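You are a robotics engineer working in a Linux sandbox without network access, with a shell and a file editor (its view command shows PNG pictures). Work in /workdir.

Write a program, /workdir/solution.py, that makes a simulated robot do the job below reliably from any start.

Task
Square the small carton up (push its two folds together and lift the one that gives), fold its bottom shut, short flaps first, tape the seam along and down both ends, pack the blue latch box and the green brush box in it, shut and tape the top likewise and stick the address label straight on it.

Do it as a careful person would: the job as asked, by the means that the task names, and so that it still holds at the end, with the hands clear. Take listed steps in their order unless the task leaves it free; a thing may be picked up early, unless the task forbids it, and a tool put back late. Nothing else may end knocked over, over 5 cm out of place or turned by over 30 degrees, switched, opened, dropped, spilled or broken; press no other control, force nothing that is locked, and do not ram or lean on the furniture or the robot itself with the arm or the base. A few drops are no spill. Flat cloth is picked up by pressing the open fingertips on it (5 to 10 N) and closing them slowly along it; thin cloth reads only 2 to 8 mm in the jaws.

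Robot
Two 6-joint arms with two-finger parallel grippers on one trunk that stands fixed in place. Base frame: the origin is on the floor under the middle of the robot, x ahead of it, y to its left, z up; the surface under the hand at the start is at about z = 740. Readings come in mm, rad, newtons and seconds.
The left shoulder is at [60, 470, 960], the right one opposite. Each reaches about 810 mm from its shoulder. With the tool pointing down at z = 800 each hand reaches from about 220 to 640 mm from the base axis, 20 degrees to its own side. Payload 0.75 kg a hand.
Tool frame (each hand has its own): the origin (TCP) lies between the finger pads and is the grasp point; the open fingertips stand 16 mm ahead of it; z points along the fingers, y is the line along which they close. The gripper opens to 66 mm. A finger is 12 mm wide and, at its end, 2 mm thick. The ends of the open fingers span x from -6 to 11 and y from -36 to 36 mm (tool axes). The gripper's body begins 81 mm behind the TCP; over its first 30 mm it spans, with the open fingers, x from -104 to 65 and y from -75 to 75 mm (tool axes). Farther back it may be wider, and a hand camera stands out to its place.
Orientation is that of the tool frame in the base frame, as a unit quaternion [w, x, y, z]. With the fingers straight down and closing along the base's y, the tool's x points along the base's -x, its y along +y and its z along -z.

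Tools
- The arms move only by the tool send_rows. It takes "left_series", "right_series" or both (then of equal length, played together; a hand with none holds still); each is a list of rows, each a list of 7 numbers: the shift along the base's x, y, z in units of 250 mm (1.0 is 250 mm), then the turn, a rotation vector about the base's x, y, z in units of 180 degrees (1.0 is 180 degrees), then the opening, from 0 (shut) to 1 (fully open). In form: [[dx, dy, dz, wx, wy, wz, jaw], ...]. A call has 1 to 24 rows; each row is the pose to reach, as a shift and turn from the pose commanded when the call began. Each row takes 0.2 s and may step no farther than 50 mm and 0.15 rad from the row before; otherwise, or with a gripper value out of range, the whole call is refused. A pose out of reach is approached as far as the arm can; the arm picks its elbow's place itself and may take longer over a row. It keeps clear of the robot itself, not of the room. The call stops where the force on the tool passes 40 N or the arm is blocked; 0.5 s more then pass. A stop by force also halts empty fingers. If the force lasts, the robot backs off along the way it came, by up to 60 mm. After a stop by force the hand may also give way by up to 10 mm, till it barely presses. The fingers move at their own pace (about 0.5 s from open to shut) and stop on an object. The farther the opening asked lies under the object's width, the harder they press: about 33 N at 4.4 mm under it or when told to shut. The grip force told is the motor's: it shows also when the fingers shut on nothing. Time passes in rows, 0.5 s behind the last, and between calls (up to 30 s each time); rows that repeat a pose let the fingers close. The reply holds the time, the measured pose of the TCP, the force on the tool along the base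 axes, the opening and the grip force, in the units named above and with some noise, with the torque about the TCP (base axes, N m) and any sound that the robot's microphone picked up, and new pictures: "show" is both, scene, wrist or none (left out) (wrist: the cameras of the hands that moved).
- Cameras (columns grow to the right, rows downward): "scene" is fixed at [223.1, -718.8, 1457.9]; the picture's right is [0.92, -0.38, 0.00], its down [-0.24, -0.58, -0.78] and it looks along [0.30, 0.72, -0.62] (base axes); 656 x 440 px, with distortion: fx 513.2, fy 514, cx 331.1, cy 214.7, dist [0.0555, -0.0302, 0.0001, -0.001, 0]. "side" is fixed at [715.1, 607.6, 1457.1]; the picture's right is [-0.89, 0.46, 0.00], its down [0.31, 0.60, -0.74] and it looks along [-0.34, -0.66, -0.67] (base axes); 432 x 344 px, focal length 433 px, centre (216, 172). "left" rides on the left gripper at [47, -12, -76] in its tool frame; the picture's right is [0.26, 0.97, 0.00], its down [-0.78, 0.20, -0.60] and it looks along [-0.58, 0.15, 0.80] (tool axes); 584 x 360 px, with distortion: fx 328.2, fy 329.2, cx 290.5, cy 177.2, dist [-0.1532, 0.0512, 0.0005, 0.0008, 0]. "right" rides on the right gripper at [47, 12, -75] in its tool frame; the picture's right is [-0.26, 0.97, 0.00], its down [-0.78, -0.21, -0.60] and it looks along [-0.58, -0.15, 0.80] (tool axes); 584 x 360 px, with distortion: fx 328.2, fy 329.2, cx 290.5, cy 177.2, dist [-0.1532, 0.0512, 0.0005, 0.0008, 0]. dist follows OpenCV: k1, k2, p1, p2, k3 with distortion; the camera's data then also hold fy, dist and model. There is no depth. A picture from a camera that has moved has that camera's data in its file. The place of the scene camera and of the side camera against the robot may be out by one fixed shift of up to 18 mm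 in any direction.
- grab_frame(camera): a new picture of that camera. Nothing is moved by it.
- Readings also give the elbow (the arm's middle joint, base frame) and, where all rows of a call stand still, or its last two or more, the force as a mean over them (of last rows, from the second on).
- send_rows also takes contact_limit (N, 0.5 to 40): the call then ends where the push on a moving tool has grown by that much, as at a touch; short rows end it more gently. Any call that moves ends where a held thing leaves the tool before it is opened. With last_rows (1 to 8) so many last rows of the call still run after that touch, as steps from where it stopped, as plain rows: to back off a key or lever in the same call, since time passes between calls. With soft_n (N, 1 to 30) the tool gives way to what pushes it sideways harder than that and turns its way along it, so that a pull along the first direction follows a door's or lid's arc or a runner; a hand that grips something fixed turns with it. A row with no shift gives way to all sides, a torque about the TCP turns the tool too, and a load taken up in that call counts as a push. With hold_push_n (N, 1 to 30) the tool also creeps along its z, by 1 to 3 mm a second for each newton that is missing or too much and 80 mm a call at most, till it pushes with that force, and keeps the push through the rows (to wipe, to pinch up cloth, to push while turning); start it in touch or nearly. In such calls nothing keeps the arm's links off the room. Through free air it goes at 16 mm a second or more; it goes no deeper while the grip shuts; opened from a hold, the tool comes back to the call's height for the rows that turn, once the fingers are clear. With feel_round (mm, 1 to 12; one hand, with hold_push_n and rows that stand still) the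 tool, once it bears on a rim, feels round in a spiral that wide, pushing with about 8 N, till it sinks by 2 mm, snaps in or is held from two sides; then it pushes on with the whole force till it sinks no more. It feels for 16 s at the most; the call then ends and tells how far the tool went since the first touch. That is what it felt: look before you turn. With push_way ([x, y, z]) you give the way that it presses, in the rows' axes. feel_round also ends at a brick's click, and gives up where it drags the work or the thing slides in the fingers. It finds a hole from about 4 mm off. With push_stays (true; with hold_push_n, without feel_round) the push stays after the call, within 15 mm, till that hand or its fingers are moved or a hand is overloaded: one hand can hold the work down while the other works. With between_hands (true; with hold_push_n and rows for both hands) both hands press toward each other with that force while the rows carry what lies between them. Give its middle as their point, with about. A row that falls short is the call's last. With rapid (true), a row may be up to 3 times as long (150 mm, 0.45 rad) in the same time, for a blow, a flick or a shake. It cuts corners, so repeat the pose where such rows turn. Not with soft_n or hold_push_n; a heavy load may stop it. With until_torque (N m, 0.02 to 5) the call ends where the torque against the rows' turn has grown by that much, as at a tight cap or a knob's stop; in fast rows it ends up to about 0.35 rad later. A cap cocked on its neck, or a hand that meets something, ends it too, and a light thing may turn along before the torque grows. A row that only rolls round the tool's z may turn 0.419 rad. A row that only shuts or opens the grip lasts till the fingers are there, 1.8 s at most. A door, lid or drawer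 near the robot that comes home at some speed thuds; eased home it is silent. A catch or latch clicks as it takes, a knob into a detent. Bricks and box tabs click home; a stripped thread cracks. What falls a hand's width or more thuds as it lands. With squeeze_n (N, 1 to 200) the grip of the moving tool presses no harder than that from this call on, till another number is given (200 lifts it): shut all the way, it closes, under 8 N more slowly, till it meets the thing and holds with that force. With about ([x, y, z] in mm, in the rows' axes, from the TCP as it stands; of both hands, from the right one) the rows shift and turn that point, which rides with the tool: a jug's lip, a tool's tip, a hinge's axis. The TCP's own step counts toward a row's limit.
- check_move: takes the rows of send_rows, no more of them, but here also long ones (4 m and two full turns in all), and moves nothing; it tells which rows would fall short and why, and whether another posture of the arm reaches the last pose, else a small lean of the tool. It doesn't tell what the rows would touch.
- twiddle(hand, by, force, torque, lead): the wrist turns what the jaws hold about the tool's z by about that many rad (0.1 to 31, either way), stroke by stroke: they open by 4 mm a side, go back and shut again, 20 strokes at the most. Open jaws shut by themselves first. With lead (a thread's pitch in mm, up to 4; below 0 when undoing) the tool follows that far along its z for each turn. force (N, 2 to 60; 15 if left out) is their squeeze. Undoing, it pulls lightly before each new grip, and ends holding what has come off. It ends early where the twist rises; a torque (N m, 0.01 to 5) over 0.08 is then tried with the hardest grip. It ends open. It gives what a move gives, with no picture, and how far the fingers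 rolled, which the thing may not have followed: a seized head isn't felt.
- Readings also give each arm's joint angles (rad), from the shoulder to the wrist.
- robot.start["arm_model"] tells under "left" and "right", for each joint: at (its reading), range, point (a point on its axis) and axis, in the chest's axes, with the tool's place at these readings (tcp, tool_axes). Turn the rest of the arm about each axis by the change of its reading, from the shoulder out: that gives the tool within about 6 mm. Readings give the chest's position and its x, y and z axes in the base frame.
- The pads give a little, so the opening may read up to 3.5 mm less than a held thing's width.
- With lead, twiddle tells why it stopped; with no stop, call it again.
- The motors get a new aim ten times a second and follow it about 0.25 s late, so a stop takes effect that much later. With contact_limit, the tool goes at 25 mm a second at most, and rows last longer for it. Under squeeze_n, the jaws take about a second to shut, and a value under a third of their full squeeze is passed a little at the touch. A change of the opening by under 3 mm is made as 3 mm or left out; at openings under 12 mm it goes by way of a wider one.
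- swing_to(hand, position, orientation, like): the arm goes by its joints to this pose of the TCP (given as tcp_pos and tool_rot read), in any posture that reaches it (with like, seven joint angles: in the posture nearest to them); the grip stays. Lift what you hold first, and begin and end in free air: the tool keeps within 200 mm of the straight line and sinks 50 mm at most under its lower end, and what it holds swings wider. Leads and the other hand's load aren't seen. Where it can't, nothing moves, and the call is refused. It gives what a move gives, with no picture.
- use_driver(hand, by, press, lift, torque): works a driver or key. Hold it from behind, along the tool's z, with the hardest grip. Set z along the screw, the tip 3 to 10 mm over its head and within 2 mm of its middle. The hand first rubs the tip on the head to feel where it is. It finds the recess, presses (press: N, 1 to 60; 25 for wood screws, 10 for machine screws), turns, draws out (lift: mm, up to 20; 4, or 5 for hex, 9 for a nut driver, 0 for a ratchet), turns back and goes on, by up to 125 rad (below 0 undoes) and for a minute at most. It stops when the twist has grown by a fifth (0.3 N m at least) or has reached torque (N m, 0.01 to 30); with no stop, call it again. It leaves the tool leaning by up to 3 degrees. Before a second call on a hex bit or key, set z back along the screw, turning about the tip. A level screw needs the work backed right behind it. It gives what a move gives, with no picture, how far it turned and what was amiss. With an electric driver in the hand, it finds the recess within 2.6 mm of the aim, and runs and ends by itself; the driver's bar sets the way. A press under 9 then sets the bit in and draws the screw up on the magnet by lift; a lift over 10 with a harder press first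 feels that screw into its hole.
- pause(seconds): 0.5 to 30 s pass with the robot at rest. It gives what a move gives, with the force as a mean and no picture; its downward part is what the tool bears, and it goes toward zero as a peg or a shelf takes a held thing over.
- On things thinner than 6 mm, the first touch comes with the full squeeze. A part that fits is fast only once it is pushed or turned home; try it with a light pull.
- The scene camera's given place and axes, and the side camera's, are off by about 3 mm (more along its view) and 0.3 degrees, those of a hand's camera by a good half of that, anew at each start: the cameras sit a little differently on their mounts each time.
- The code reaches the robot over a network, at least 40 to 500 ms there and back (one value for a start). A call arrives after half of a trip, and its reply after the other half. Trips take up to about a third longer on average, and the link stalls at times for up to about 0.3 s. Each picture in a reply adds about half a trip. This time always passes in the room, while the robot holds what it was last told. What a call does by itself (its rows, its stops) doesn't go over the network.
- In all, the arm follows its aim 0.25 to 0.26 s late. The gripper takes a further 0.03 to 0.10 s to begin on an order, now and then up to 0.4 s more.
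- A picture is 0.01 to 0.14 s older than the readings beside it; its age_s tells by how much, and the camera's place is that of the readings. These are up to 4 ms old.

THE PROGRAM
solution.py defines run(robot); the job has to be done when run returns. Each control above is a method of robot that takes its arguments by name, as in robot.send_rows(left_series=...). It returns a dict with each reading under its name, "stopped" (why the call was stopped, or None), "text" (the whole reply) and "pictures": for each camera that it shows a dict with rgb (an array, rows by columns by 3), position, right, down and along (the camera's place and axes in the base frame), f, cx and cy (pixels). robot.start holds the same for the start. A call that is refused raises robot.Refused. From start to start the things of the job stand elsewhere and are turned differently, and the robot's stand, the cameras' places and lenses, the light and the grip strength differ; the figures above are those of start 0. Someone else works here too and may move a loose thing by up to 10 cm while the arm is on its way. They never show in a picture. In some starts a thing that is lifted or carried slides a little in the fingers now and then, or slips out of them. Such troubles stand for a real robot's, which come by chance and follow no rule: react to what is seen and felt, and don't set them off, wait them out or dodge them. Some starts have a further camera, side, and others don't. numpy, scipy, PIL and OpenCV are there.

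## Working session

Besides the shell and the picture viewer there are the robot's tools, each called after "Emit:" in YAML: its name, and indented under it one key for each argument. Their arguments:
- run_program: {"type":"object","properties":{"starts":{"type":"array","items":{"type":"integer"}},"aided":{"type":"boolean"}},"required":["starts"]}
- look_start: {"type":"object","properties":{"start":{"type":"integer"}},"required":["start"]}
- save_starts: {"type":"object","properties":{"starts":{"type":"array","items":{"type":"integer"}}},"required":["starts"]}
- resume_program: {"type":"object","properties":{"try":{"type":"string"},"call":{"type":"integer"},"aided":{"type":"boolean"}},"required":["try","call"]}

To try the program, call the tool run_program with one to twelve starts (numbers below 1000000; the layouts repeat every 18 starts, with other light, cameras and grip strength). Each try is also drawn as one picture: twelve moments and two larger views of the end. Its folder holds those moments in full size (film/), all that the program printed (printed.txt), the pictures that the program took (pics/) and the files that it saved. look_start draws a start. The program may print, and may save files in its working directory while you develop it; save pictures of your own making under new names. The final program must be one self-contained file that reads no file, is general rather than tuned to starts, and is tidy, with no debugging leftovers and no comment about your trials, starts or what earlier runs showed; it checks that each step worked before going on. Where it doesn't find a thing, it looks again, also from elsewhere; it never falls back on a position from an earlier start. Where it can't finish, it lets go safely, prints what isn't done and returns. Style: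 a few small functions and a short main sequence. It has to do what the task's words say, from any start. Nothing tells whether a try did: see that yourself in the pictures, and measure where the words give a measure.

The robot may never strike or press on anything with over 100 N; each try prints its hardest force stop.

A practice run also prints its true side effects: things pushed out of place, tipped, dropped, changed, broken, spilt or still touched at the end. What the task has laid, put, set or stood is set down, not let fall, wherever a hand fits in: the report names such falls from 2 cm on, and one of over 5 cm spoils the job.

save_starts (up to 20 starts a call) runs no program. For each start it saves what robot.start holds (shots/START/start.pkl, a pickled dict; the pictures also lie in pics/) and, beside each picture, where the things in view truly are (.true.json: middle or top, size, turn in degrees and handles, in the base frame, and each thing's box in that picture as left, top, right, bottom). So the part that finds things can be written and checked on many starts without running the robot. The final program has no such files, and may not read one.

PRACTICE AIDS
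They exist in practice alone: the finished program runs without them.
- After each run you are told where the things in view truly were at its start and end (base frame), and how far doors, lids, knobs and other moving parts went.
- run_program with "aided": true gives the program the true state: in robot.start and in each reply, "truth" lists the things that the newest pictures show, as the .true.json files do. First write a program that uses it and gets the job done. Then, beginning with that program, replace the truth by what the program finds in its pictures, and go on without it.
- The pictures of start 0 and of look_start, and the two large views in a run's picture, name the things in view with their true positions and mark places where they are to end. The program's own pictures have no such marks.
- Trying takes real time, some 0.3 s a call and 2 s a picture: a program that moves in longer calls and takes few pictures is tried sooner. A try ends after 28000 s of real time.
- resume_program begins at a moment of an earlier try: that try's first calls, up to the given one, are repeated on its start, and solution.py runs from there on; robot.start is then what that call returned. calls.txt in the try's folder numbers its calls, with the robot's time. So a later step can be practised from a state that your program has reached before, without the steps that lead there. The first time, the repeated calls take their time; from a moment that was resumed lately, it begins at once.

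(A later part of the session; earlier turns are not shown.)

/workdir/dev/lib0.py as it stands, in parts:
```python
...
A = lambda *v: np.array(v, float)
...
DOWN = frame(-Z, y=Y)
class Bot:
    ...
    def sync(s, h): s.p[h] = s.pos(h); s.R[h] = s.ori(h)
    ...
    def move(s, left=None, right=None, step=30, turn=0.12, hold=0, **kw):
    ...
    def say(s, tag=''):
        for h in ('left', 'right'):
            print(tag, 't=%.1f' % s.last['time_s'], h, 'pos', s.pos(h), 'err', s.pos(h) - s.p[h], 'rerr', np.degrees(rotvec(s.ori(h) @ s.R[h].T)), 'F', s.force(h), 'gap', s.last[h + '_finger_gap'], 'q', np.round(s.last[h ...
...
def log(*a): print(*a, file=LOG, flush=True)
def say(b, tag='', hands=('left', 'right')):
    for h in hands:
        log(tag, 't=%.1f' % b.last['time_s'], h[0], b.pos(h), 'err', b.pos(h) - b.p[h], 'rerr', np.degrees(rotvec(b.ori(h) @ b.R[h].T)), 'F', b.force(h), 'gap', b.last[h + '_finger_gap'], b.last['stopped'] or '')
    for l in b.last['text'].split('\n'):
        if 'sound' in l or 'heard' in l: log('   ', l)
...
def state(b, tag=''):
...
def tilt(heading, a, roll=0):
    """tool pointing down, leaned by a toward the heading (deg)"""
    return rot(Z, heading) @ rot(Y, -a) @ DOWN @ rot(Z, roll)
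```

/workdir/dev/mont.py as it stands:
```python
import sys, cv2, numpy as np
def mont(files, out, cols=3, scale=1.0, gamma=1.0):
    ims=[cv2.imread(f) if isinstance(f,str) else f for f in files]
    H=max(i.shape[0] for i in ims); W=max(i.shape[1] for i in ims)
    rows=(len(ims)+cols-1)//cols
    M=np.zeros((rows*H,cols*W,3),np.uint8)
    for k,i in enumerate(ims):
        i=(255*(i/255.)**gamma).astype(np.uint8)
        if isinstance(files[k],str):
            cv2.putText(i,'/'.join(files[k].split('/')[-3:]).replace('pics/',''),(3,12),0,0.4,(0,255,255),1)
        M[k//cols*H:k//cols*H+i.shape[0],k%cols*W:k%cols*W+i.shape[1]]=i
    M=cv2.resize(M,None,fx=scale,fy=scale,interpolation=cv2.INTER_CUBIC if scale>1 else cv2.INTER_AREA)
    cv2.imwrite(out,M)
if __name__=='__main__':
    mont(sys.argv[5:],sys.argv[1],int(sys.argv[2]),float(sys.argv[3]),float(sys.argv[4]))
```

Emit:
run_program:
  starts: [13]
  aided: true

```text
start 13: the program ran to its end; ended at 43 s after 23 calls; force stops 0; side effects: spares carton left is still touched; picture: runs/006_start13/film.png
truly, at the start (base frame, mm): small carton middle [445.0, -55.0, 742.0], turned -90.0 degrees; blue latch box middle [562.0, 100.0, 760.0], turned -76.0 degrees; small carton inside top [400.0, -55.0, 818.0], turned -90.0 degrees; green brush box middle [321.0, 248.0, 756.0], turned -106.0 degrees; address label middle [550.0, 220.0, 815.0], turned -90.0 degrees; label feeder middle [576.0, 220.0, 777.0], turned -90.0 degrees; small carton back bottom flap middle [356.0, -205.0, 751.0], turned to 0.0 degrees (shut 90.0, open 0.0); small carton front bottom flap middle [356.0, -55.0, 742.0], turned to 0.0 degrees (shut 90.0, open 0.0); small carton left bottom flap middle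 [360.0, -20.0, 748.0], turned to 0.0 degrees (shut 90.0, open 0.0); small carton left wall middle [445.0, -20.0, 748.0], turned to 2.0 degrees (shut 90.0, open 0.0); small carton back wall middle [445.0, -205.0, 751.0], turned to 178.0 degrees (shut 90.0, open 0.0); small carton left top flap middle [530.0, -20.0, 748.0], turned to 0.0 degrees (shut 90.0, open 0.0); small carton back top flap middle [534.0, -205.0, 751.0], turned to 0.0 degrees (shut 90.0, open 0.0); small carton front top flap middle [534.0, -55.0, 742.0], turned to 0.0 degrees (shut 90.0, open 0.0)
truly, at the end (base frame, mm): small carton middle [446.0, -46.0, 742.0], turned -88.0 degrees; blue latch box middle [563.0, 104.0, 760.0], turned -80.0 degrees; small carton inside top [401.0, -47.0, 818.0], turned -88.0 degrees; green brush box middle [321.0, 248.0, 756.0], turned -106.0 degrees; address label middle [550.0, 220.0, 815.0], turned -90.0 degrees; small carton left wall middle [445.0, -10.0, 748.0], turned to 2.0 degrees (shut 90.0, open 0.0); small carton left bottom flap middle [360.0, -13.0, 748.0], turned to 0.0 degrees (shut 90.0, open 0.0); small carton left top flap middle [530.0, -8.0, 748.0], turned to 0.0 degrees (shut 90.0, open 0.0); small carton front bottom flap middle [357.0, -48.0, 742.0], turned to -0.0 degrees (shut 90.0, open 0.0); small carton back wall middle [450.0, -195.0, 751.0], turned to 178.0 degrees (shut 90.0, open 0.0); small carton front top flap middle [535.0, -43.0, 742.0], turned to 0.0 degrees (shut 90.0, open 0.0); small carton back top flap middle [539.0, -193.0, 751.0], turned to 0.2 degrees (shut 90.0, open 0.0); small carton back bottom flap middle [361.0, -198.0, 751.0], turned to 0.2 degrees (shut 90.0, open 0.0); label feeder middle [576.0, 220.0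, 777.0], turned -90.0 degrees; yellow tape gun middle [459.0, -476.0, 769.0], turned 10.0 degrees; carton leaflet middle [814.0, -130.0, 873.0], turned -90.0 degrees
truly, parts that move: small carton back bottom flap turns from 90 (shut) to 0 (open) degrees: 0 at the start, 0 to 0.2 on the way, 0.2 at the end; small carton front bottom flap turns from 90 (shut) to 0 (open) degrees: 0 at the start, 0 to 0 on the way, -0 at the end; small carton left bottom flap turns from 90 (shut) to 0 (open) degrees: 0 at the start, 0 to 0 on the way, 0 at the end; small carton left wall turns from 90 (shut) to 0 (open) degrees: 2 at the start, 2 to 2 on the way, 2 at the end; small carton back wall turns from 90 (shut) to 0 (open) degrees: 178 at the start, 178 to 178 on the way, 178 at the end; small carton left top flap turns from 90 (shut) to 0 (open) degrees: 0 at the start, 0 to 0 on the way, 0 at the end; small carton back top flap turns from 90 (shut) to 0 (open) degrees: 0 at the start, 0 to 0.2 on the way, 0.2 at the end; small carton front top flap turns from 90 (shut) to 0 (open) degrees: 0 at the start, 0 to 0.1 on the way, 0 at the end
STOPPED stopped in row 8 (right hand): the force on the tool changed by as much as was asked; the commanded pose now lies on the row's line, as far along as the tool got
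```

```bash
cd /workdir; D=$(ls -d runs/* | tail -1); cat $D/log.txt | cut -c1-330; python3 dev/mont.py tmp/a.png 2 1 0.7 $(ls $D/pics/*.png | grep -v 000_ | tail -4)
```

```text
above t=6.1 l [436.4  77.7 782.8] err [-3.6  4.4  1.5] rerr [-0.2  1.6 -0.6] F [-5.1  3.6  3.5] gap 66.0 
above t=6.1 r [ 446.4 -336.6  789.7] err [ 1.4 -1.6  8.7] rerr [ 1.   1.1 -0.2] F [ 1.2 -0.1  3. ] gap 66.0 
push t=9.6 l [436.7  76.9 766. ] err [ -3.3   3.6 -15.3] rerr [-0.5  1.5 -0.4] F [-8.5  9.3  8.8] gap 66.0 
push t=9.6 r [ 445.3 -336.4  788.7] err [ 0.3 -1.4  7.7] rerr [ 0.9  1.2 -0.2] F [ 1.4 -0.2  1.6] gap 66.0 
   TEXT ["left joints allow a turn about the tool's z of: [1.047, -5.061]"] ['stopped', 'text', "left joints allow a turn about the tool's z of", 'truth', 'pictures']
after t=11.1 l [436.8  76.6 766.1] err [ -3.2   3.3 -15.2] rerr [-0.5  1.6 -0.7] F [-7.9  5.9  7.1] gap 66.0 
after t=11.1 r [ 445.  -336.4  788.4] err [ 0.  -1.4  7.4] rerr [ 0.9  1.2 -0.2] F [-0.1 -0.9  1.8] gap 66.0 
touch t=13.9 l [437.5  76.5 765.8] err [ -2.5   3.2 -15.5] rerr [-0.5  1.4 -0.6] F [-2.3  3.   3.5] gap 66.0 stopped in row 8 (right hand): the force on the tool changed by as much as was asked; the commanded pose now lies on the row's line, as far along as the tool got
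touch t=13.9 r [ 445.8 -336.1  756.3] err [0. 0. 0.] rerr [0. 0. 0.] F [-2.8 -0.8  2.9] gap 65.7 stopped in row 8 (right hand): the force on the tool changed by as much as was asked; the commanded pose now lies on the row's line, as far along as the tool got
   TEXT ["right joints allow a turn about the tool's z of: [4.189, -1.745]", "stopped in row 8 (right hand): the force on the tool changed by as much as was asked; the commanded pose now lies on the row's line, as far along as the tool got"] ['stopped', 'text', "right joints allow a turn about the tool's z of", 'stopped in row 8
up t=15.4 l [437.4  76.5 765.9] err [ -2.6   3.2 -15.4] rerr [-0.5  1.4 -0.6] F [-1.   1.4  1.2] gap 66.0 
up t=15.4 r [ 443.3 -337.2  757.2] err [-2.5 -1.1 -7.1] rerr [-0.3  0.8  0. ] F [ 1.1 -0.2 -3.8] gap 66.0 
push t=16.7 l [437.4  76.4 765.9] err [ -2.6   3.1 -15.4] rerr [-0.5  1.4 -0.6] F [-0.5  0.4  1.1] gap 66.0 
push t=16.7 r [ 440.9 -331.9  757.7] err [-4.9 -2.8 -6.6] rerr [-0.4  0.9  0. ] F [-2.3 -0.8 -3.2] gap 66.0 
 STATE  bbf=0 btf=0 bw=178 fbf=0 ftf=0 lbf=0 ltf=0 lw=2 C=[445.0, -55.0, 742.0] yaw -90.0 tilt 0
push t=18.0 l [437.4  76.4 765.9] err [ -2.6   3.1 -15.4] rerr [-0.5  1.4 -0.6] F [-0.8  0.2  0. ] gap 66.0 
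push t=18.0 r [ 441.8 -325.4  759.5] err [-4.  -3.3 -4.8] rerr [-0.3  0.7 -0.2] F [-4.3 -2.1 -1.8] gap 66.0 
 STATE  bbf=0 btf=0 bw=178 fbf=0 ftf=0 lbf=0 ltf=0 lw=2 C=[445.0, -55.0, 742.0] yaw -90.0 tilt 0
push t=19.3 l [437.4  76.4 765.9] err [ -2.6   3.1 -15.4] rerr [-0.5  1.4 -0.6] F [-0.5  0.3  0.6] gap 66.0 
push t=19.3 r [ 443.2 -317.7  762. ] err [-2.6 -2.6 -2.3] rerr [-0.2  0.4 -0.2] F [-5.5 -2.6  0.1] gap 66.0 
 STATE  bbf=0 btf=0 bw=178 fbf=0 ftf=0 lbf=0 ltf=0 lw=2 C=[445.0, -54.0, 742.0] yaw -90.0 tilt 0
push t=20.6 l [437.5  76.4 765.9] err [ -2.5   3.1 -15.4] rerr [-0.5  1.4 -0.6] F [-0.6 -0.2  0.1] gap 66.0 
push t=20.6 r [ 443.9 -310.7  764.4] err [-1.9 -2.6  0.1] rerr [-0.2  0.1 -0.2] F [-5.8 -3.4  0.8] gap 66.0 
 STATE  bbf=0 btf=0 bw=178 fbf=0 ftf=0 lbf=0 ltf=0 lw=2 C=[443.0, -48.0, 742.0] yaw -89.0 tilt 0
push t=22.0 l [438.1  77.2 766.1] err [ -1.9   3.9 -15.2] rerr [-0.5  1.5 -0.4] F [1.4 0.  1.3] gap 66.0 
push t=22.0 r [ 446.9 -307.5  767.1] err [ 1.1 -6.4  2.8] rerr [-0.3 -0.3 -0.8] F [-6.9 -6.7  1.5] gap 66.0 
 STATE  bbf=0 btf=0 bw=178 fbf=0 ftf=0 lbf=0 ltf=0 lw=2 C=[445.0, -46.0, 742.0] yaw -89.0 tilt 0
push t=23.4 l [439.4  78.6 766. ] err [ -0.6   5.3 -15.3] rerr [-0.4  1.5 -0.2] F [1.4 2.5 3.5] gap 65.7 
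push t=23.4 r [ 447.4 -305.4  766.7] err [  1.6 -11.3   2.4] rerr [-0.5 -0.1 -1.5] F [-6.9 -9.4  1. ] gap 66.0 
 STATE  bbf=0 btf=0 bw=178 fbf=0 ftf=0 lbf=0 ltf=0 lw=2 C=[446.0, -45.0, 742.0] yaw -89.0 tilt 0
push t=24.8 l [440.6  80.  765.8] err [  0.6   6.7 -15.5] rerr [-0.4  1.4  0.1] F [0.6 4.8 2.5] gap 65.7 
push t=24.8 r [ 448.4 -303.2  766.6] err [  2.6 -16.1   2.3] rerr [-0.9 -0.1 -2.1] F [ -7.2 -13.3   1.7] gap 66.0 
 STATE  bbf=0 btf=0 bw=178 fbf=0 ftf=0 lbf=0 ltf=0 lw=2 C=[447.0, -43.0, 742.0] yaw -89.0 tilt 0
push t=26.1 l [442.6  82.3 765.8] err [  2.6   9.  -15.5] rerr [-0.4  1.6  0.4] F [0.5 7.6 5. ] gap 65.7 
push t=26.1 r [ 449.1 -300.4  765.3] err [  3.3 -20.3   1. ] rerr [-1.2  0.1 -2.3] F [ -6.9 -16.6   1.8] gap 66.0 
 STATE  bbf=0 btf=0 bw=178 fbf=0 ftf=0 lbf=0 ltf=0 lw=2 C=[449.0, -41.0, 742.0] yaw -89.0 tilt 0
lift 3 t=29.1 l [443.2  83.  765.8] err [  3.2   9.7 -15.5] rerr [-0.4  1.6  0.4] F [-0.1  7.8  4.5] gap 65.7 
lift 3 t=29.1 r [ 446.8 -299.7  765.7] err [  1.  -19.8  -6.5] rerr [-1.6  0.8 -2.3] F [ -4.9 -13.4  -0.6] gap 66.0 
 STATE  bbf=0 btf=0 bw=178 fbf=0 ftf=0 lbf=0 ltf=0 lw=2 rbf=0 rtf=0 rw=2 C=[448.0, -40.0, 742.0] yaw -90.0 tilt 0
lift 6 t=30.4 l [443.3  83.2 765.9] err [  3.3   9.9 -15.4] rerr [-0.3  1.5  0.5] F [-0.1  8.   4.4] gap 65.7 
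lift 6 t=30.4 r [ 444.1 -299.4  767.1] err [ -1.7 -20.1 -12.9] rerr [-2.   1.6 -2.2] F [ -1.7 -13.2  -2.8] gap 66.0 
 STATE  bbf=0 btf=0 bw=178 fbf=0 ftf=0 lbf=0 ltf=0 lw=2 rbf=0 rtf=0 rw=2 C=[447.0, -39.0, 742.0] yaw -90.0 tilt 0
lift 10 t=31.9 l [443.5  83.5 765.9] err [  3.5  10.2 -15.4] rerr [-0.3  1.5  0.5] F [-0.9  8.6  4.9] gap 65.7 
lift 10 t=31.9 r [ 442.5 -298.9  772.4] err [ -3.3 -21.1 -17.9] rerr [-2.3  2.3 -2.2] F [ -1.7 -12.7  -4.8] gap 66.0 
 STATE  bbf=0 btf=0 bw=178 fbf=0 ftf=0 lbf=0 ltf=0 lw=2 rbf=0 rtf=0 rw=2 C=[447.0, -39.0, 743.0] yaw -90.0 tilt 1
lift 20 t=33.9 l [443.9  84.5 765.9] err [  3.9  11.2 -15.4] rerr [-0.3  1.6  0.7] F [-0.5 10.9  5.9] gap 65.7 
lift 20 t=33.9 r [ 446.3 -295.5  798.5] err [  0.5 -24.4 -17.1] rerr [-2.5  2.1 -2.8] F [ -0.8 -14.4  -3.3] gap 66.0 
 STATE  bbf=0 btf=0 bw=178 fbf=0 ftf=0 lbf=0 ltf=0 lw=2 rbf=0 rtf=0 rw=2 C=[449.0, -38.0, 751.0] yaw -90.0 tilt 5
lift 30 t=36.0 l [438.4  78.5 766. ] err [ -1.6   5.2 -15.3] rerr [-0.4  1.3 -0.3] F [-0.1  1.   0.5] gap 66.0 
lift 30 t=36.0 r [ 442.4 -265.   824. ] err [ -3.4  -5.  -15.3] rerr [-1.3  1.6 -0.2] F [-1.4 -0.6 -3.9] gap 66.0 
 STATE  bbf=0 btf=0 bw=178 fbf=0 ftf=0 lbf=0 ltf=0 lw=2 rbf=0 rtf=0 rw=2 C=[446.0, -45.0, 742.0] yaw -88.0 tilt 0
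lift 45 t=38.1 l [438.3  78.2 766.1] err [ -1.7   4.9 -15.2] rerr [-0.4  1.4 -0.5] F [0.  0.1 0.1] gap 66.0 
lift 45 t=38.1 r [ 444.1 -239.3  854.4] err [ -1.7  -3.1 -16. ] rerr [-1.4  1.5  0. ] F [-0.4 -1.  -4.3] gap 66.0 
 STATE  bbf=0 btf=0 bw=178 fbf=0 ftf=0 lbf=0 ltf=0 lw=2 rbf=0 rtf=0 rw=2 C=[446.0, -45.0, 742.0] yaw -88.0 tilt 0
lift 60 t=40.3 l [438.2  78.1 766.1] err [ -1.8   4.8 -15.2] rerr [-0.4  1.3 -0.3] F [0.8 1.5 0.8] gap 66.0 
lift 60 t=40.3 r [ 446.9 -206.9  888.8] err [ 1.1 -1.8 -5.4] rerr [-0.7  0.4  0. ] F [-4.9 -3.8 -2.3] gap 66.0 
 STATE  bbf=0 btf=0 bw=178 fbf=0 ftf=0 lbf=0 ltf=0 lw=2 rbf=0 rtf=0 rw=2 C=[446.0, -45.0, 742.0] yaw -88.0 tilt 0
lift 75 t=42.4 l [438.   77.8 766.3] err [ -2.    4.5 -15. ] rerr [-0.4  1.3 -0.3] F [-0.3  1.1 -0.3] gap 66.0 
lift 75 t=42.4 r [ 448.5 -170.4  911.1] err [ 2.7 -1.5  1.9] rerr [-0.2 -0.4 -0. ] F [-8.3 -7.  -1.5] gap 66.0 
 STATE  bbf=0 btf=0 bw=178 fbf=0 ftf=0 lbf=0 ltf=0 lw=2 rbf=0 rtf=0 rw=2 C=[446.0, -45.0, 742.0] yaw -88.0 tilt 0
```

```bash
cd /workdir; cat > dev/e1.py <<'E'
def run(robot):
    b = Bot(robot)
    RL, RR = tilt(-90, 40), tilt(90, 0)
    tip = lambda p, R: np.array(p, float) - 16 * R[:, 2]
    b.move(left=(tip([440, 60, 850], RL), RL, 1), right=(tip([445, -330, 850], RR), RR, 1), step=45, turn=.14)
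    b.move(left=(tip([445, 58, 748], RL), RL, 1), right=(tip([445, -330, 736], RR), RR, 1), hold=2); say(b, 'above')
    b.move(left=(b.p['left'] - 12 * Y,), right=(b.p['right'] + 25 * Y,), step=4, hold=1); say(b, 'in'); state(b)
    b.move(right=(b.p['right'] + 22 * Z,), step=4, hold=1); say(b, 'up'); state(b)
    for k in range(8):
        ok = b.move(left=(b.p['left'] - 4 * Y,), right=(b.p['right'] + 5 * Y + 2 * Z,), hold=1); say(b, 'push'); T = state(b)
        if not ok or T['small carton left wall']['now'] > 6: break
    b.move(hold=1, left=(None,), right=(None,), show='wrist')
E
cat dev/lib0.py dev/e1.py > solution.py
```

```text
(no output)
```

Emit:
run_program:
  starts: [13]
  aided: true

```text
start 13: the program ran to its end; ended at 16 s after 8 calls; force stops 1, the hardest at 40 N; side effects: spares carton left is still touched; picture: runs/007_start13/film.png
truly, at the start (base frame, mm): small carton middle [445.0, -55.0, 742.0], turned -90.0 degrees; blue latch box middle [562.0, 100.0, 760.0], turned -76.0 degrees; small carton inside top [400.0, -55.0, 818.0], turned -90.0 degrees; green brush box middle [321.0, 248.0, 756.0], turned -106.0 degrees; address label middle [550.0, 220.0, 815.0], turned -90.0 degrees; label feeder middle [576.0, 220.0, 777.0], turned -90.0 degrees; small carton back bottom flap middle [356.0, -205.0, 751.0], turned to 0.0 degrees (shut 90.0, open 0.0); small carton front bottom flap middle [356.0, -55.0, 742.0], turned to 0.0 degrees (shut 90.0, open 0.0); small carton left bottom flap middle [360.0, -20.0, 748.0], turned to 0.0 degrees (shut 90.0, open 0.0); small carton left wall middle [445.0, -20.0, 748.0], turned to 2.0 degrees (shut 90.0, open 0.0); small carton back wall middle [445.0,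 -205.0, 751.0], turned to 178.0 degrees (shut 90.0, open 0.0); small carton left top flap middle [530.0, -20.0, 748.0], turned to 0.0 degrees (shut 90.0, open 0.0); small carton back top flap middle [534.0, -205.0, 751.0], turned to 0.0 degrees (shut 90.0, open 0.0); small carton front top flap middle [534.0, -55.0, 742.0], turned to 0.0 degrees (shut 90.0, open 0.0)
truly, at the end (base frame, mm): small carton middle [450.0, -58.0, 744.0], turned -91.0 degrees; blue latch box middle [562.0, 100.0, 760.0], turned -76.0 degrees; small carton inside top [405.0, -56.0, 820.0], turned -91.0 degrees; green brush box middle [321.0, 248.0, 756.0], turned -106.0 degrees; address label middle [550.0, 220.0, 815.0], turned -90.0 degrees; small carton right wall middle [445.0, -243.0, 750.0], turned to 2.0 degrees (shut 90.0, open 0.0); small carton left wall middle [450.0, -23.0, 750.0], turned to 2.0 degrees (shut 90.0, open 0.0); small carton left bottom flap middle [365.0, -21.0, 750.0], turned to 0.0 degrees (shut 90.0, open 0.0); small carton right bottom flap middle [361.0, -241.0, 750.0], turned to -0.0 degrees (shut 90.0, open 0.0); small carton back wall middle [446.0, -208.0, 756.0], turned to 178.0 degrees (shut 90.0, open 0.0); small carton right top flap middle [530.0, -245.0, 750.0], turned to -0.0 degrees (shut 90.0, open 0.0); small carton left top flap middle [535.0, -25.0, 750.0], turned to 0.0 degrees (shut 90.0, open 0.0); small carton back bottom flap middle [357.0, -206.0, 756.0], turned to 0.0 degrees (shut 90.0, open 0.0); small carton front bottom flap middle [361.0, -56.0, 744.0], turned to 0.0 degrees (shut 90.0, open 0.0); small carton back top flap middle [535.0, -210.0, 756.0], turned to 0.0 degrees (shut 90.0, open 0.0); yellow tape gun middle [459.0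, -476.0, 769.0], turned 10.0 degrees
truly, parts that move: small carton back bottom flap turns from 90 (shut) to 0 (open) degrees: 0 at the start, 0 to 0 on the way, 0 at the end; small carton front bottom flap turns from 90 (shut) to 0 (open) degrees: 0 at the start, 0 to 0 on the way, 0 at the end; small carton left bottom flap turns from 90 (shut) to 0 (open) degrees: 0 at the start, 0 to 0 on the way, 0 at the end; small carton left wall turns from 90 (shut) to 0 (open) degrees: 2 at the start, 2 to 2 on the way, 2 at the end; small carton back wall turns from 90 (shut) to 0 (open) degrees: 178 at the start, 178 to 178 on the way, 178 at the end; small carton left top flap turns from 90 (shut) to 0 (open) degrees: 0 at the start, 0 to 0 on the way, 0 at the end; small carton back top flap turns from 90 (shut) to 0 (open) degrees: 0 at the start, 0 to 0 on the way, 0 at the end; small carton front top flap turns from 90 (shut) to 0 (open) degrees: 0 at the start, 0 to 0 on the way, 0 at the end
STOPPED stopped in row 2 (left hand): the force on the tool passed its limit at 40 N (the readings are from after the stop); the commanded pose is now the measured one
```

```bash
cd /workdir; D=$(ls -d runs/* | tail -1); cat $D/log.txt | cut -c1-130; python3 dev/mont.py tmp/a.png 2 1.3 0.6 $(ls $D/pics/*.png | grep -v 000_ | tail -2)
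```

```text
above t=5.7 l [440.3  70.9 765.2] err [-4.7  2.6  4.9] rerr [-0.4  1.7 -0.9] F [-7.6  6.5  8.8] gap 66.0 
above t=5.7 r [ 445.3 -329.2  761.1] err [0.3 0.8 9.1] rerr [0.6 1.2 0. ] F [2.2 1.  2.4] gap 66.0 
in t=8.2 l [446.3  66.8 765.2] err [ 1.3 10.5  4.9] rerr [-0.2  1.8  0.2] F [-10.7  15.9  11.9] gap 65.7 
in t=8.2 r [ 443.2 -319.6  757.6] err [ -1.8 -14.6   5.6] rerr [-0.1  1.9 -2.1] F [ -8.  -13.6   6.6] gap 65.7 
 STATE  bbf=0 btf=0 bw=178 fbf=0 ftf=0 lbf=0 ltf=0 lw=2 C=[448.0, -55.0, 742.0] yaw -90.0 tilt 0
up t=10.6 l [447.1  66.  765.5] err [2.1 9.7 5.2] rerr [-0.2  1.4  0. ] F [-10.1  16.4  11.9] gap 66.0 
up t=10.6 r [ 437.3 -320.7  761.5] err [ -7.7 -15.7 -12.5] rerr [-1.   3.7 -1.9] F [ 1.2 -8.2 -5.2] gap 66.0 
 STATE  bbf=0 btf=0 bw=178 fbf=0 ftf=0 lbf=0 ltf=0 lw=2 C=[447.0, -56.0, 742.0] yaw -91.0 tilt 0
push t=11.9 l [447.3  65.5 765.5] err [ 2.3 13.2  5.2] rerr [-0.1  1.4 -0.2] F [-13.4  22.2  13.9] gap 66.0 
push t=11.9 r [ 437.5 -320.3  763.1] err [ -7.5 -20.3 -12.9] rerr [-1.   3.9 -2.5] F [  0.1 -11.1  -3.8] gap 66.0 
 STATE  bbf=0 btf=0 bw=178 fbf=0 ftf=0 lbf=0 ltf=0 lw=2 C=[447.0, -56.0, 743.0] yaw -91.0 tilt 1
push t=13.3 l [448.9  64.4 765.4] err [ 3.9 16.1  5.1] rerr [ 0.1  1.4 -0.2] F [-16.4  26.7  18.2] gap 66.0 
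push t=13.3 r [ 438.9 -320.8  765. ] err [ -6.1 -25.8 -13. ] rerr [-1.4  3.8 -3.3] F [  0.2 -16.3  -4.2] gap 66.0 
 STATE  bbf=0 btf=0 bw=178 fbf=0 ftf=0 lbf=0 ltf=0 lw=2 C=[448.0, -57.0, 743.0] yaw -91.0 tilt 1
push t=14.6 l [449.9  63.6 765.4] err [0. 0. 0.] rerr [0. 0. 0.] F [1.2 1.1 4.4] gap 66.0 stopped in row 2 (left hand): the force 
push t=14.6 r [ 440.  -321.5  766.2] err [0. 0. 0.] rerr [0. 0. 0.] F [ 2.4  0.7 -0.5] gap 66.0 stopped in row 2 (left hand): the 
 STATE  bbf=0 btf=0 bw=178 fbf=0 ftf=0 lbf=0 ltf=0 lw=2 C=[450.0, -58.0, 744.0] yaw -91.0 tilt 1
```

View /workdir/tmp/a.png

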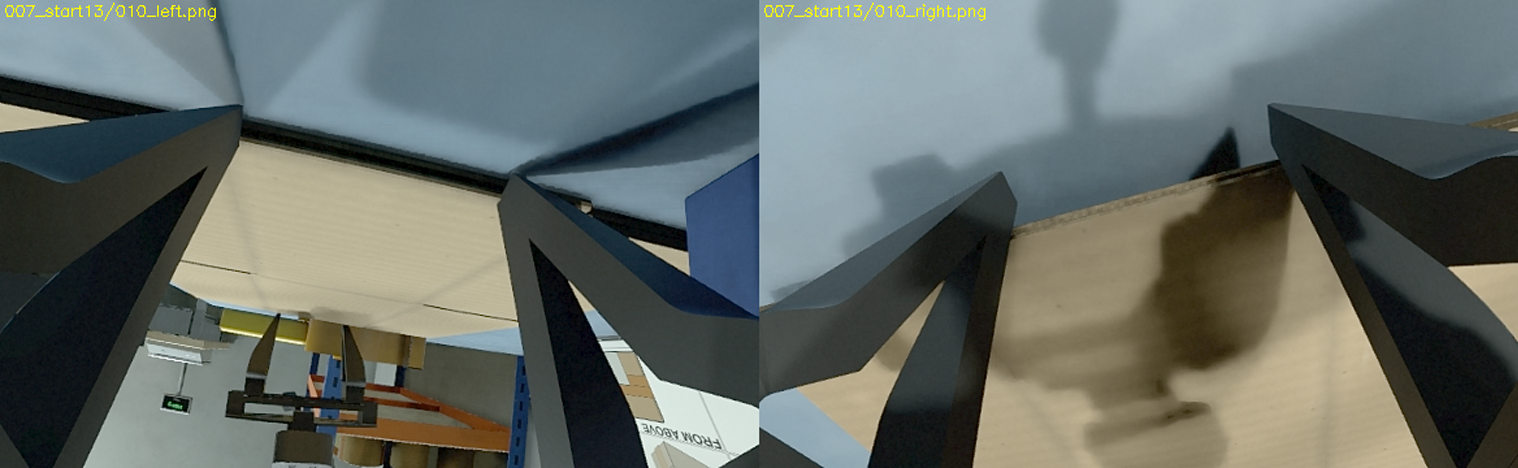

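```bash
cd /workdir; cat > dev/e1.py <<'E'
def run(robot):
    b = Bot(robot)
    RL, RR = tilt(-90, 35, 90), tilt(90, 0)
    tip = lambda p, R: np.array(p, float) - 16 * R[:, 2]
    b.move(left=(tip([440, 70, 850], RL), RL, 0), right=(tip([445, -330, 850], RR), RR, 1), step=45, turn=.14)
    b.move(left=(tip([455, 70, 760], RL), RL, 0), right=(tip([445, -330, 736], RR), RR, 1), hold=2); say(b, 'above')
    b.move(left=(None,), hold=8, hold_push_n=3, push_way=[0, 0, -1], show='wrist'); say(b, 'touch', ['left']); b.sync('left')
    b.move(left=(b.p['left'] - 22 * Y - 4 * Z,), right=(b.p['right'] + 20 * Y,), step=4, hold=1); say(b, 'in'); state(b)
    b.move(right=(b.p['right'] + 20 * Z,), step=4, hold=1); say(b, 'up'); state(b)
    for f in (10, 16, 22, 30):
        ok = b.move(left=(None,), right=(b.p['right'] + 3 * Z,), hold=10, between_hands=True, hold_push_n=f); say(b, 'push %d' % f); T = state(b)
        if not ok or T['small carton left wall']['now'] > 6: break
    b.move(hold=1, left=(None,), right=(None,), show='wrist')
E
cat dev/lib0.py dev/e1.py > solution.py
```

```text
(no output)
```

Emit:
run_program:
  starts: [13]
  aided: true

```text
start 13: the program ran to its end; ended at 24 s after 9 calls; force stops 1, the hardest at 40 N; side effects: none; picture: runs/008_start13/film.png
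truly, at the start (base frame, mm): small carton middle [445.0, -55.0, 742.0], turned -90.0 degrees; blue latch box middle [562.0, 100.0, 760.0], turned -76.0 degrees; small carton inside top [400.0, -55.0, 818.0], turned -90.0 degrees; green brush box middle [321.0, 248.0, 756.0], turned -106.0 degrees; address label middle [550.0, 220.0, 815.0], turned -90.0 degrees; label feeder middle [576.0, 220.0, 777.0], turned -90.0 degrees; small carton back bottom flap middle [356.0, -205.0, 751.0], turned to 0.0 degrees (shut 90.0, open 0.0); small carton front bottom flap middle [356.0, -55.0, 742.0], turned to 0.0 degrees (shut 90.0, open 0.0); small carton left bottom flap middle [360.0, -20.0, 748.0], turned to 0.0 degrees (shut 90.0, open 0.0); small carton left wall middle [445.0, -20.0, 748.0], turned to 2.0 degrees (shut 90.0, open 0.0); small carton back wall middle [445.0, -205.0, 751.0], turned to 178.0 degrees (shut 90.0, open 0.0); small carton left top flap middle [530.0, -20.0, 748.0], turned to 0.0 degrees (shut 90.0, open 0.0); small carton back top flap middle [534.0, -205.0, 751.0], turned to 0.0 degrees (shut 90.0, open 0.0); small carton front top flap middle [534.0, -55.0, 742.0], turned to 0.0 degrees (shut 90.0, open 0.0)
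truly, at the end (base frame, mm): blue latch box middle [562.0, 107.0, 760.0], turned -83.0 degrees; small carton inside top [416.0, -48.0, 818.0], turned -89.0 degrees; green brush box middle [321.0, 248.0, 756.0], turned -106.0 degrees; address label middle [550.0, 220.0, 815.0], turned -90.0 degrees; small carton back wall middle [464.0, -197.0, 751.0], turned to 178.0 degrees (shut 90.0, open 0.0); small carton right wall middle [464.0, -233.0, 744.0], turned to 2.0 degrees (shut 90.0, open 0.0); small carton left wall middle [460.0, -12.0, 748.0], turned to 2.0 degrees (shut 90.0, open 0.0); small carton front top flap middle [550.0, -46.0, 742.0], turned to 0.1 degrees (shut 90.0, open 0.0); small carton back bottom flap middle [375.0, -199.0, 751.0], turned to 0.0 degrees (shut 90.0, open 0.0); small carton back top flap middle [552.0, -196.0, 751.0], turned to 0.0 degrees (shut 90.0, open 0.0); small carton front bottom flap middle [372.0, -49.0, 742.0], turned to 0.1 degrees (shut 90.0, open 0.0); small carton left top flap middle [545.0, -11.0, 748.0], turned to 0.0 degrees (shut 90.0, open 0.0); small carton left bottom flap middle [375.0, -14.0, 748.0], turned to 0.0 degrees (shut 90.0, open 0.0); yellow tape gun middle [459.0, -476.0, 769.0], turned 10.0 degrees; label feeder middle [576.0, 220.0, 777.0], turned -90.0 degrees; carton leaflet middle [814.0, -130.0, 873.0], turned -90.0 degrees
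truly, parts that move: small carton back bottom flap turns from 90 (shut) to 0 (open) degrees: 0 at the start, 0 to 0 on the way, 0 at the end; small carton front bottom flap turns from 90 (shut) to 0 (open) degrees: 0 at the start, 0 to 0.1 on the way, 0.1 at the end; small carton left bottom flap turns from 90 (shut) to 0 (open) degrees: 0 at the start, 0 to 0 on the way, 0 at the end; small carton left wall turns from 90 (shut) to 0 (open) degrees: 2 at the start, 2 to 2 on the way, 2 at the end; small carton back wall turns from 90 (shut) to 0 (open) degrees: 178 at the start, 178 to 178 on the way, 178 at the end; small carton left top flap turns from 90 (shut) to 0 (open) degrees: 0 at the start, 0 to 0 on the way, 0 at the end; small carton back top flap turns from 90 (shut) to 0 (open) degrees: 0 at the start, 0 to 0 on the way, 0 at the end; small carton front top flap turns from 90 (shut) to 0 (open) degrees: 0 at the start, 0 to 0.1 on the way, 0.1 at the end
STOPPED stopped in row 8 (left hand): the force on the tool passed its limit at 40 N (the readings are from after the stop) (hand on the other arm); the commanded pose is now the measured one
```

```bash
cd /workdir; D=$(ls -d runs/* | tail -1); cat $D/log.txt | cut -c1-130; python3 dev/mont.py tmp/a.png 3 1 0.6 $(ls $D/pics/*.png | grep -v 000_ | tail -3)
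```

```text
above t=7.0 l [449.1  81.4 786.9] err [-5.9  2.2 13.8] rerr [ 1.9  1.9 -0.8] F [-6.3  4.1  2.6] gap 0.0 
above t=7.0 r [ 444.8 -329.2  762.4] err [-0.2  0.8 10.4] rerr [ 0.6  1.3 -0.2] F [1.3 0.8 2.6] gap 66.0 
touch t=8.9 l [451.1  81.6 775.6] err [-3.9  2.4  2.5] rerr [ 2.4  2.1 -0.1] F [-6.8  5.1  2.5] gap 0.0 
in t=11.4 l [450.8  60.3 770.5] err [-0.3  0.7 -1.1] rerr [-0.  -0.4 -0.2] F [-6.7  5.3  2.8] gap 0.0 
in t=11.4 r [ 441.4 -314.2  757.5] err [-3.6 -4.2  5.5] rerr [ 0.4  1.7 -0.3] F [-7.2 -3.3  2.2] gap 66.0 
 STATE  bbf=0 btf=0 bw=178 fbf=0 ftf=0 lbf=0 ltf=0 lw=2 C=[443.0, -49.0, 742.0] yaw -90.0 tilt 0
up t=13.5 l [451.2  59.9 770.7] err [ 0.1  0.3 -0.9] rerr [-0.1 -0.6 -0.3] F [-5.1  5.2  2.8] gap 0.0 
up t=13.5 r [ 434.7 -315.4  760.9] err [-10.3  -5.4 -11.1] rerr [-0.4  3.6 -0.2] F [ 0.4  0.3 -3.7] gap 66.0 
 STATE  bbf=0 btf=0 bw=178 fbf=0 ftf=0 lbf=0 ltf=0 lw=2 C=[444.0, -48.0, 742.0] yaw -90.0 tilt 0
push 10 t=16.6 l [450.4  14.6 770.2] err [ -0.7 -45.   -1.4] rerr [-0.3 -0.4 -0.2] F [-8.1  6.5  2.6] gap 0.0 
push 10 t=16.6 r [ 442.5 -267.8  778.3] err [-2.5 42.2  3.3] rerr [ 0.2  1.7 -0.2] F [-7.  -4.   1.4] gap 66.0 
 STATE  bbf=0 btf=0 bw=178 fbf=0 ftf=0 lbf=0 ltf=0 lw=2 C=[441.0, -33.0, 742.0] yaw -89.0 tilt 0
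push 16 t=19.7 l [450.5 -50.7 771.5] err [  -0.6 -110.3   -0.1] rerr [-0.3 -0.5 -0.2] F [-9.9 10.7  3.9] gap 0.0 
push 16 t=19.7 r [ 444.7 -202.2  779.6] err [ -0.3 107.8   1.6] rerr [ 0.2  1.7 -0.2] F [-7.3 -4.9  1.2] gap 66.0 
 STATE  bbf=0 btf=0 bw=178 fbf=0 ftf=0 lbf=0 ltf=0 lw=2 C=[442.0, -43.0, 742.0] yaw -89.0 tilt 0
push 22 t=22.0 l [469.4 -64.  772.8] err [0. 0. 0.] rerr [0. 0. 0.] F [-4.7  4.8 -0.1] gap 0.0 stopped in row 8 (left hand): the f
push 22 t=22.0 r [ 462.7 -197.8  785. ] err [0. 0. 0.] rerr [0. 0. 0.] F [2.9 1.2 0.3] gap 66.0 stopped in row 8 (left hand): the 
 STATE  bbf=0 btf=0 bw=178 fbf=0 ftf=0 lbf=0 ltf=0 lw=2 C=[461.0, -47.0, 742.0] yaw -89.0 tilt 0
```

View /workdir/tmp/a.png

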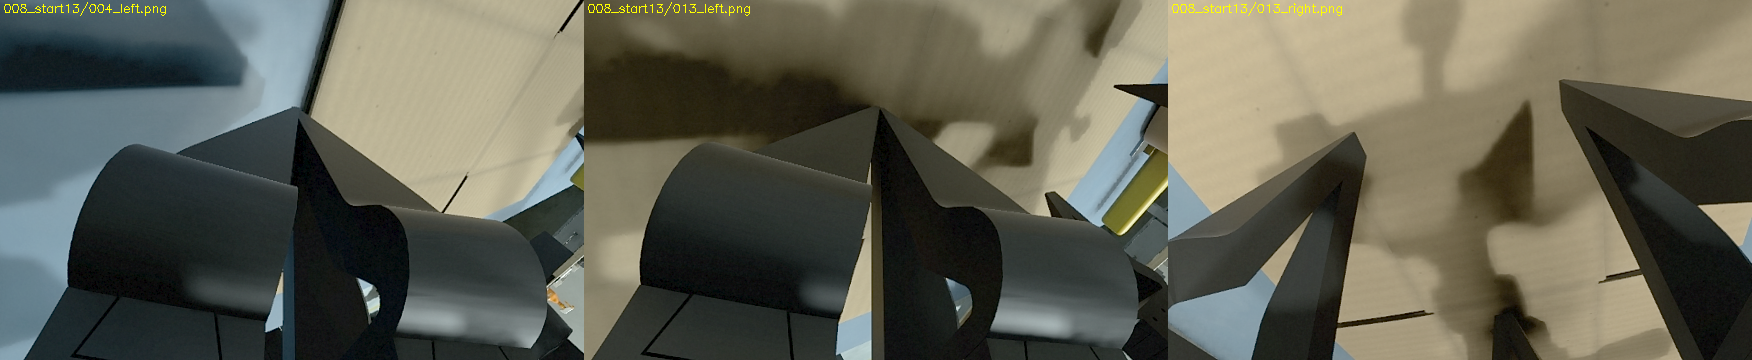

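```bash
cd /workdir
cat >> dev/lib0.py <<'E'
import pickle
class Rec:
    """records every call"""
    def __init__(s, robot):
        s._r = robot; s.start = robot.start; s.Refused = robot.Refused; s.f = open('calls.pkl', 'wb'); s.extra = None
        pickle.dump(('start', {}, s.strip(robot.start), None), s.f)
    def strip(s, r): return {k: (v if k != 'pictures' else {c: {a: b for a, b in p.items() if a != 'rgb'} for c, p in v.items()}) for k, v in r.items()}
    def __getattr__(s, n):
        def f(**k):
            r = getattr(s._r, n)(**k)
            pickle.dump((n, k, s.strip(r), s.extra), s.f); s.f.flush()
            return r
        return f
E
cat > dev/e1.py <<'E'
def run(robot):
    b = Bot(Rec(robot))
    rng = np.random.default_rng(1)
    b.move(left=([400, 150, 980], DOWN, 1), right=([400, -330, 980], DOWN, 1), step=45, turn=.14)
    # both arms, random moves
    for k in range(22):
        T = {}
        for h, s in (('left', 1), ('right', -1)):
            if k % 3 == 0:
                p = A(rng.uniform(330, 450), s * rng.uniform(130, 260), rng.uniform(900, 990))
                T[h] = (p, tilt(-s * rng.uniform(20, 80), rng.uniform(0, 45), rng.uniform(-50, 50)))
            else:
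                T[h] = (b.p[h] + rng.normal(size=3) * (12 if k % 3 == 1 else 4), Rot.from_rotvec(rng.normal(size=3) * .03).as_matrix() @ b.R[h])
        b.move(**T, step=40, turn=.14, hold=int(rng.integers(0, 3)))
        if k in (6, 12):
            b.last = b.r.pause(seconds=1); b.last = b.r.pause(seconds=3); b.last = b.r.pause(seconds=6)
    b.move(left=([350, 300, 980], DOWN, 1), right=([400, -330, 980], DOWN, 1), step=45, turn=.14)
    for h, s in (('right', -1), ('left', 1)):
        for p, R in ((A(400, -130, 1000), tilt(0, 0)), (A(380, -200, 940), tilt(45, 20)), (A(430, -300, 900), tilt(90, 30)), (A(420, -250, 930), tilt(90, 35, 90)),
                     (A(420, -250, 930), tilt(90, 35, -70)), (A(300, -150, 930), tilt(20, 45)), (A(450, -150, 1000), tilt(0, 0, 60))) if s < 0 else \
                    ((A(400, 20, 1000), tilt(-60, 20)), (A(380, 60, 940), tilt(-45, 30)), (A(430, 70, 900), tilt(-90, 40)), (A(420, 30, 930), tilt(-90, 35, 90)),
                     (A(420, 0, 930), tilt(-90, 35, -70)), (A(300, -50, 930), tilt(-40, 45)), (A(400, -80, 1000), tilt(-60, 30, 30))):
            b.move(**{h: (p, R)}, step=45, turn=.14, hold=2, show='wrist')
        b.move(**{h: ([400, s * 330, 980], DOWN)}, step=45, turn=.14)
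E
cat dev/lib0.py dev/e1.py > solution.py
```

```text
(no output)
```

Emit:
run_program:
  starts: [13,15]

```text
start 13: the program ran to its end; ended at 123 s after 46 calls; force stops 0; side effects: none; picture: runs/009_start13/film.png
truly, at the start (base frame, mm): small carton middle [445.0, -55.0, 742.0], turned -90.0 degrees; blue latch box middle [562.0, 100.0, 760.0], turned -76.0 degrees; small carton inside top [400.0, -55.0, 818.0], turned -90.0 degrees; green brush box middle [321.0, 248.0, 756.0], turned -106.0 degrees; address label middle [550.0, 220.0, 815.0], turned -90.0 degrees; label feeder middle [576.0, 220.0, 777.0], turned -90.0 degrees; small carton back bottom flap middle [356.0, -205.0, 751.0], turned to 0.0 degrees (shut 90.0, open 0.0); small carton front bottom flap middle [356.0, -55.0, 742.0], turned to 0.0 degrees (shut 90.0, open 0.0); small carton left bottom flap middle [360.0, -20.0, 748.0], turned to 0.0 degrees (shut 90.0, open 0.0); small carton left wall middle [445.0, -20.0, 748.0], turned to 2.0 degrees (shut 90.0, open 0.0); small carton back wall middle [445.0, -205.0, 751.0], turned to 178.0 degrees (shut 90.0, open 0.0); small carton left top flap middle [530.0, -20.0, 748.0], turned to 0.0 degrees (shut 90.0, open 0.0); small carton back top flap middle [534.0, -205.0, 751.0], turned to 0.0 degrees (shut 90.0, open 0.0); small carton front top flap middle [534.0, -55.0, 742.0], turned to 0.0 degrees (shut 90.0, open 0.0)
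truly, at the end (base frame, mm): blue latch box middle [562.0, 100.0, 760.0], turned -76.0 degrees; small carton inside top [400.0, -55.0, 818.0], turned -90.0 degrees; green brush box middle [321.0, 248.0, 756.0], turned -106.0 degrees; address label middle [550.0, 220.0, 815.0], turned -90.0 degrees; small carton back wall middle [445.0, -205.0, 751.0], turned to 178.0 degrees (shut 90.0, open 0.0); small carton back bottom flap middle [356.0, -205.0, 751.0], turned to 0.0 degrees (shut 90.0, open 0.0); small carton back top flap middle [534.0, -205.0, 751.0], turned to 0.0 degrees (shut 90.0, open 0.0); label feeder middle [576.0, 220.0, 777.0], turned -90.0 degrees; yellow tape gun middle [459.0, -476.0, 769.0], turned 10.0 degrees; small carton front bottom flap middle [356.0, -55.0, 742.0], turned to 0.0 degrees (shut 90.0, open 0.0); small carton left wall middle [445.0, -20.0, 748.0], turned to 2.0 degrees (shut 90.0, open 0.0); small carton front top flap middle [534.0, -55.0, 742.0], turned to 0.0 degrees (shut 90.0, open 0.0); small carton left bottom flap middle [360.0, -20.0, 748.0], turned to 0.0 degrees (shut 90.0, open 0.0); small carton left top flap middle [530.0, -20.0, 748.0], turned to 0.0 degrees (shut 90.0, open 0.0); carton leaflet middle [814.0, -130.0, 873.0], turned -90.0 degrees
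truly, parts that move: small carton back bottom flap turns from 90 (shut) to 0 (open) degrees: 0 at the start, 0 to 0 on the way, 0 at the end; small carton front bottom flap turns from 90 (shut) to 0 (open) degrees: 0 at the start, 0 to 0 on the way, 0 at the end; small carton left bottom flap turns from 90 (shut) to 0 (open) degrees: 0 at the start, 0 to 0 on the way, 0 at the end; small carton left wall turns from 90 (shut) to 0 (open) degrees: 2 at the start, 2 to 2 on the way, 2 at the end; small carton back wall turns from 90 (shut) to 0 (open) degrees: 178 at the start, 178 to 178 on the way, 178 at the end; small carton left top flap turns from 90 (shut) to 0 (open) degrees: 0 at the start, 0 to 0 on the way, 0 at the end; small carton back top flap turns from 90 (shut) to 0 (open) degrees: 0 at the start, 0 to 0 on the way, 0 at the end; small carton front top flap turns from 90 (shut) to 0 (open) degrees: 0 at the start, 0 to 0 on the way, 0 at the end

start 15: the program ran to its end; ended at 115 s after 46 calls; force stops 0; side effects: none; picture: runs/009_start15/film.png
truly, at the start (base frame, mm): small carton middle [445.0, -55.0, 742.0], turned -90.0 degrees; blue latch box middle [333.0, 174.0, 760.0], turned 91.0 degrees; small carton inside top [400.0, -55.0, 818.0], turned -90.0 degrees; green brush box middle [441.0, 223.0, 756.0], turned -109.0 degrees; address label middle [550.0, 220.0, 815.0], turned -90.0 degrees; label feeder middle [576.0, 220.0, 777.0], turned -90.0 degrees; small carton left bottom flap middle [360.0, -20.0, 748.0], turned to 0.0 degrees (shut 90.0, open 0.0); small carton front bottom flap middle [356.0, -55.0, 742.0], turned to 0.0 degrees (shut 90.0, open 0.0); small carton back bottom flap middle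 [356.0, -205.0, 751.0], turned to 0.0 degrees (shut 90.0, open 0.0); small carton left wall middle [445.0, -20.0, 748.0], turned to 2.0 degrees (shut 90.0, open 0.0); small carton right bottom flap middle [360.0, -240.0, 744.0], turned to -0.0 degrees (shut 90.0, open 0.0); small carton back wall middle [445.0, -205.0, 751.0], turned to 178.0 degrees (shut 90.0, open 0.0); small carton left top flap middle [530.0, -20.0, 748.0], turned to 0.0 degrees (shut 90.0, open 0.0); small carton right wall middle [445.0, -240.0, 744.0], turned to 2.0 degrees (shut 90.0, open 0.0); small carton front top flap middle [534.0, -55.0, 742.0], turned to 0.0 degrees (shut 90.0, open 0.0); small carton back top flap middle [534.0, -205.0, 751.0], turned to 0.0 degrees (shut 90.0, open 0.0)
truly, at the end (base frame, mm): blue latch box middle [333.0, 174.0, 760.0], turned 91.0 degrees; small carton inside top [400.0, -55.0, 818.0], turned -90.0 degrees; green brush box middle [441.0, 223.0, 756.0], turned -109.0 degrees; address label middle [550.0, 220.0, 815.0], turned -90.0 degrees; small carton back wall middle [445.0, -205.0, 751.0], turned to 178.0 degrees (shut 90.0, open 0.0); small carton right wall middle [445.0, -240.0, 744.0], turned to 2.0 degrees (shut 90.0, open 0.0); small carton back bottom flap middle [356.0, -205.0, 751.0], turned to 0.0 degrees (shut 90.0, open 0.0); small carton right bottom flap middle [360.0, -240.0, 744.0], turned to -0.0 degrees (shut 90.0, open 0.0); small carton back top flap middle [534.0, -205.0, 751.0], turned to 0.0 degrees (shut 90.0, open 0.0); small carton right top flap middle [530.0, -240.0, 744.0], turned to -0.0 degrees (shut 90.0, open 0.0); label feeder middle [576.0, 220.0, 777.0], turned -90.0 degrees; yellow tape gun middle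 [459.0, -476.0, 769.0], turned 10.0 degrees; small carton front bottom flap middle [356.0, -55.0, 742.0], turned to 0.0 degrees (shut 90.0, open 0.0); small carton left wall middle [445.0, -20.0, 748.0], turned to 2.0 degrees (shut 90.0, open 0.0); small carton front top flap middle [534.0, -55.0, 742.0], turned to 0.0 degrees (shut 90.0, open 0.0); small carton left bottom flap middle [360.0, -20.0, 748.0], turned to 0.0 degrees (shut 90.0, open 0.0)
truly, parts that move: small carton left bottom flap turns from 90 (shut) to 0 (open) degrees: 0 at the start, 0 to 0 on the way, 0 at the end; small carton front bottom flap turns from 90 (shut) to 0 (open) degrees: 0 at the start, 0 to 0 on the way, 0 at the end; small carton back bottom flap turns from 90 (shut) to 0 (open) degrees: 0 at the start, 0 to 0 on the way, 0 at the end; small carton left wall turns from 90 (shut) to 0 (open) degrees: 2 at the start, 2 to 2 on the way, 2 at the end; small carton right bottom flap turns from 90 (shut) to 0 (open) degrees: -0 at the start, -0 to -0 on the way, -0 at the end; small carton back wall turns from 90 (shut) to 0 (open) degrees: 178 at the start, 178 to 178 on the way, 178 at the end; small carton left top flap turns from 90 (shut) to 0 (open) degrees: 0 at the start, 0 to 0 on the way, 0 at the end; small carton right wall turns from 90 (shut) to 0 (open) degrees: 2 at the start, 2 to 2 on the way, 2 at the end
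```

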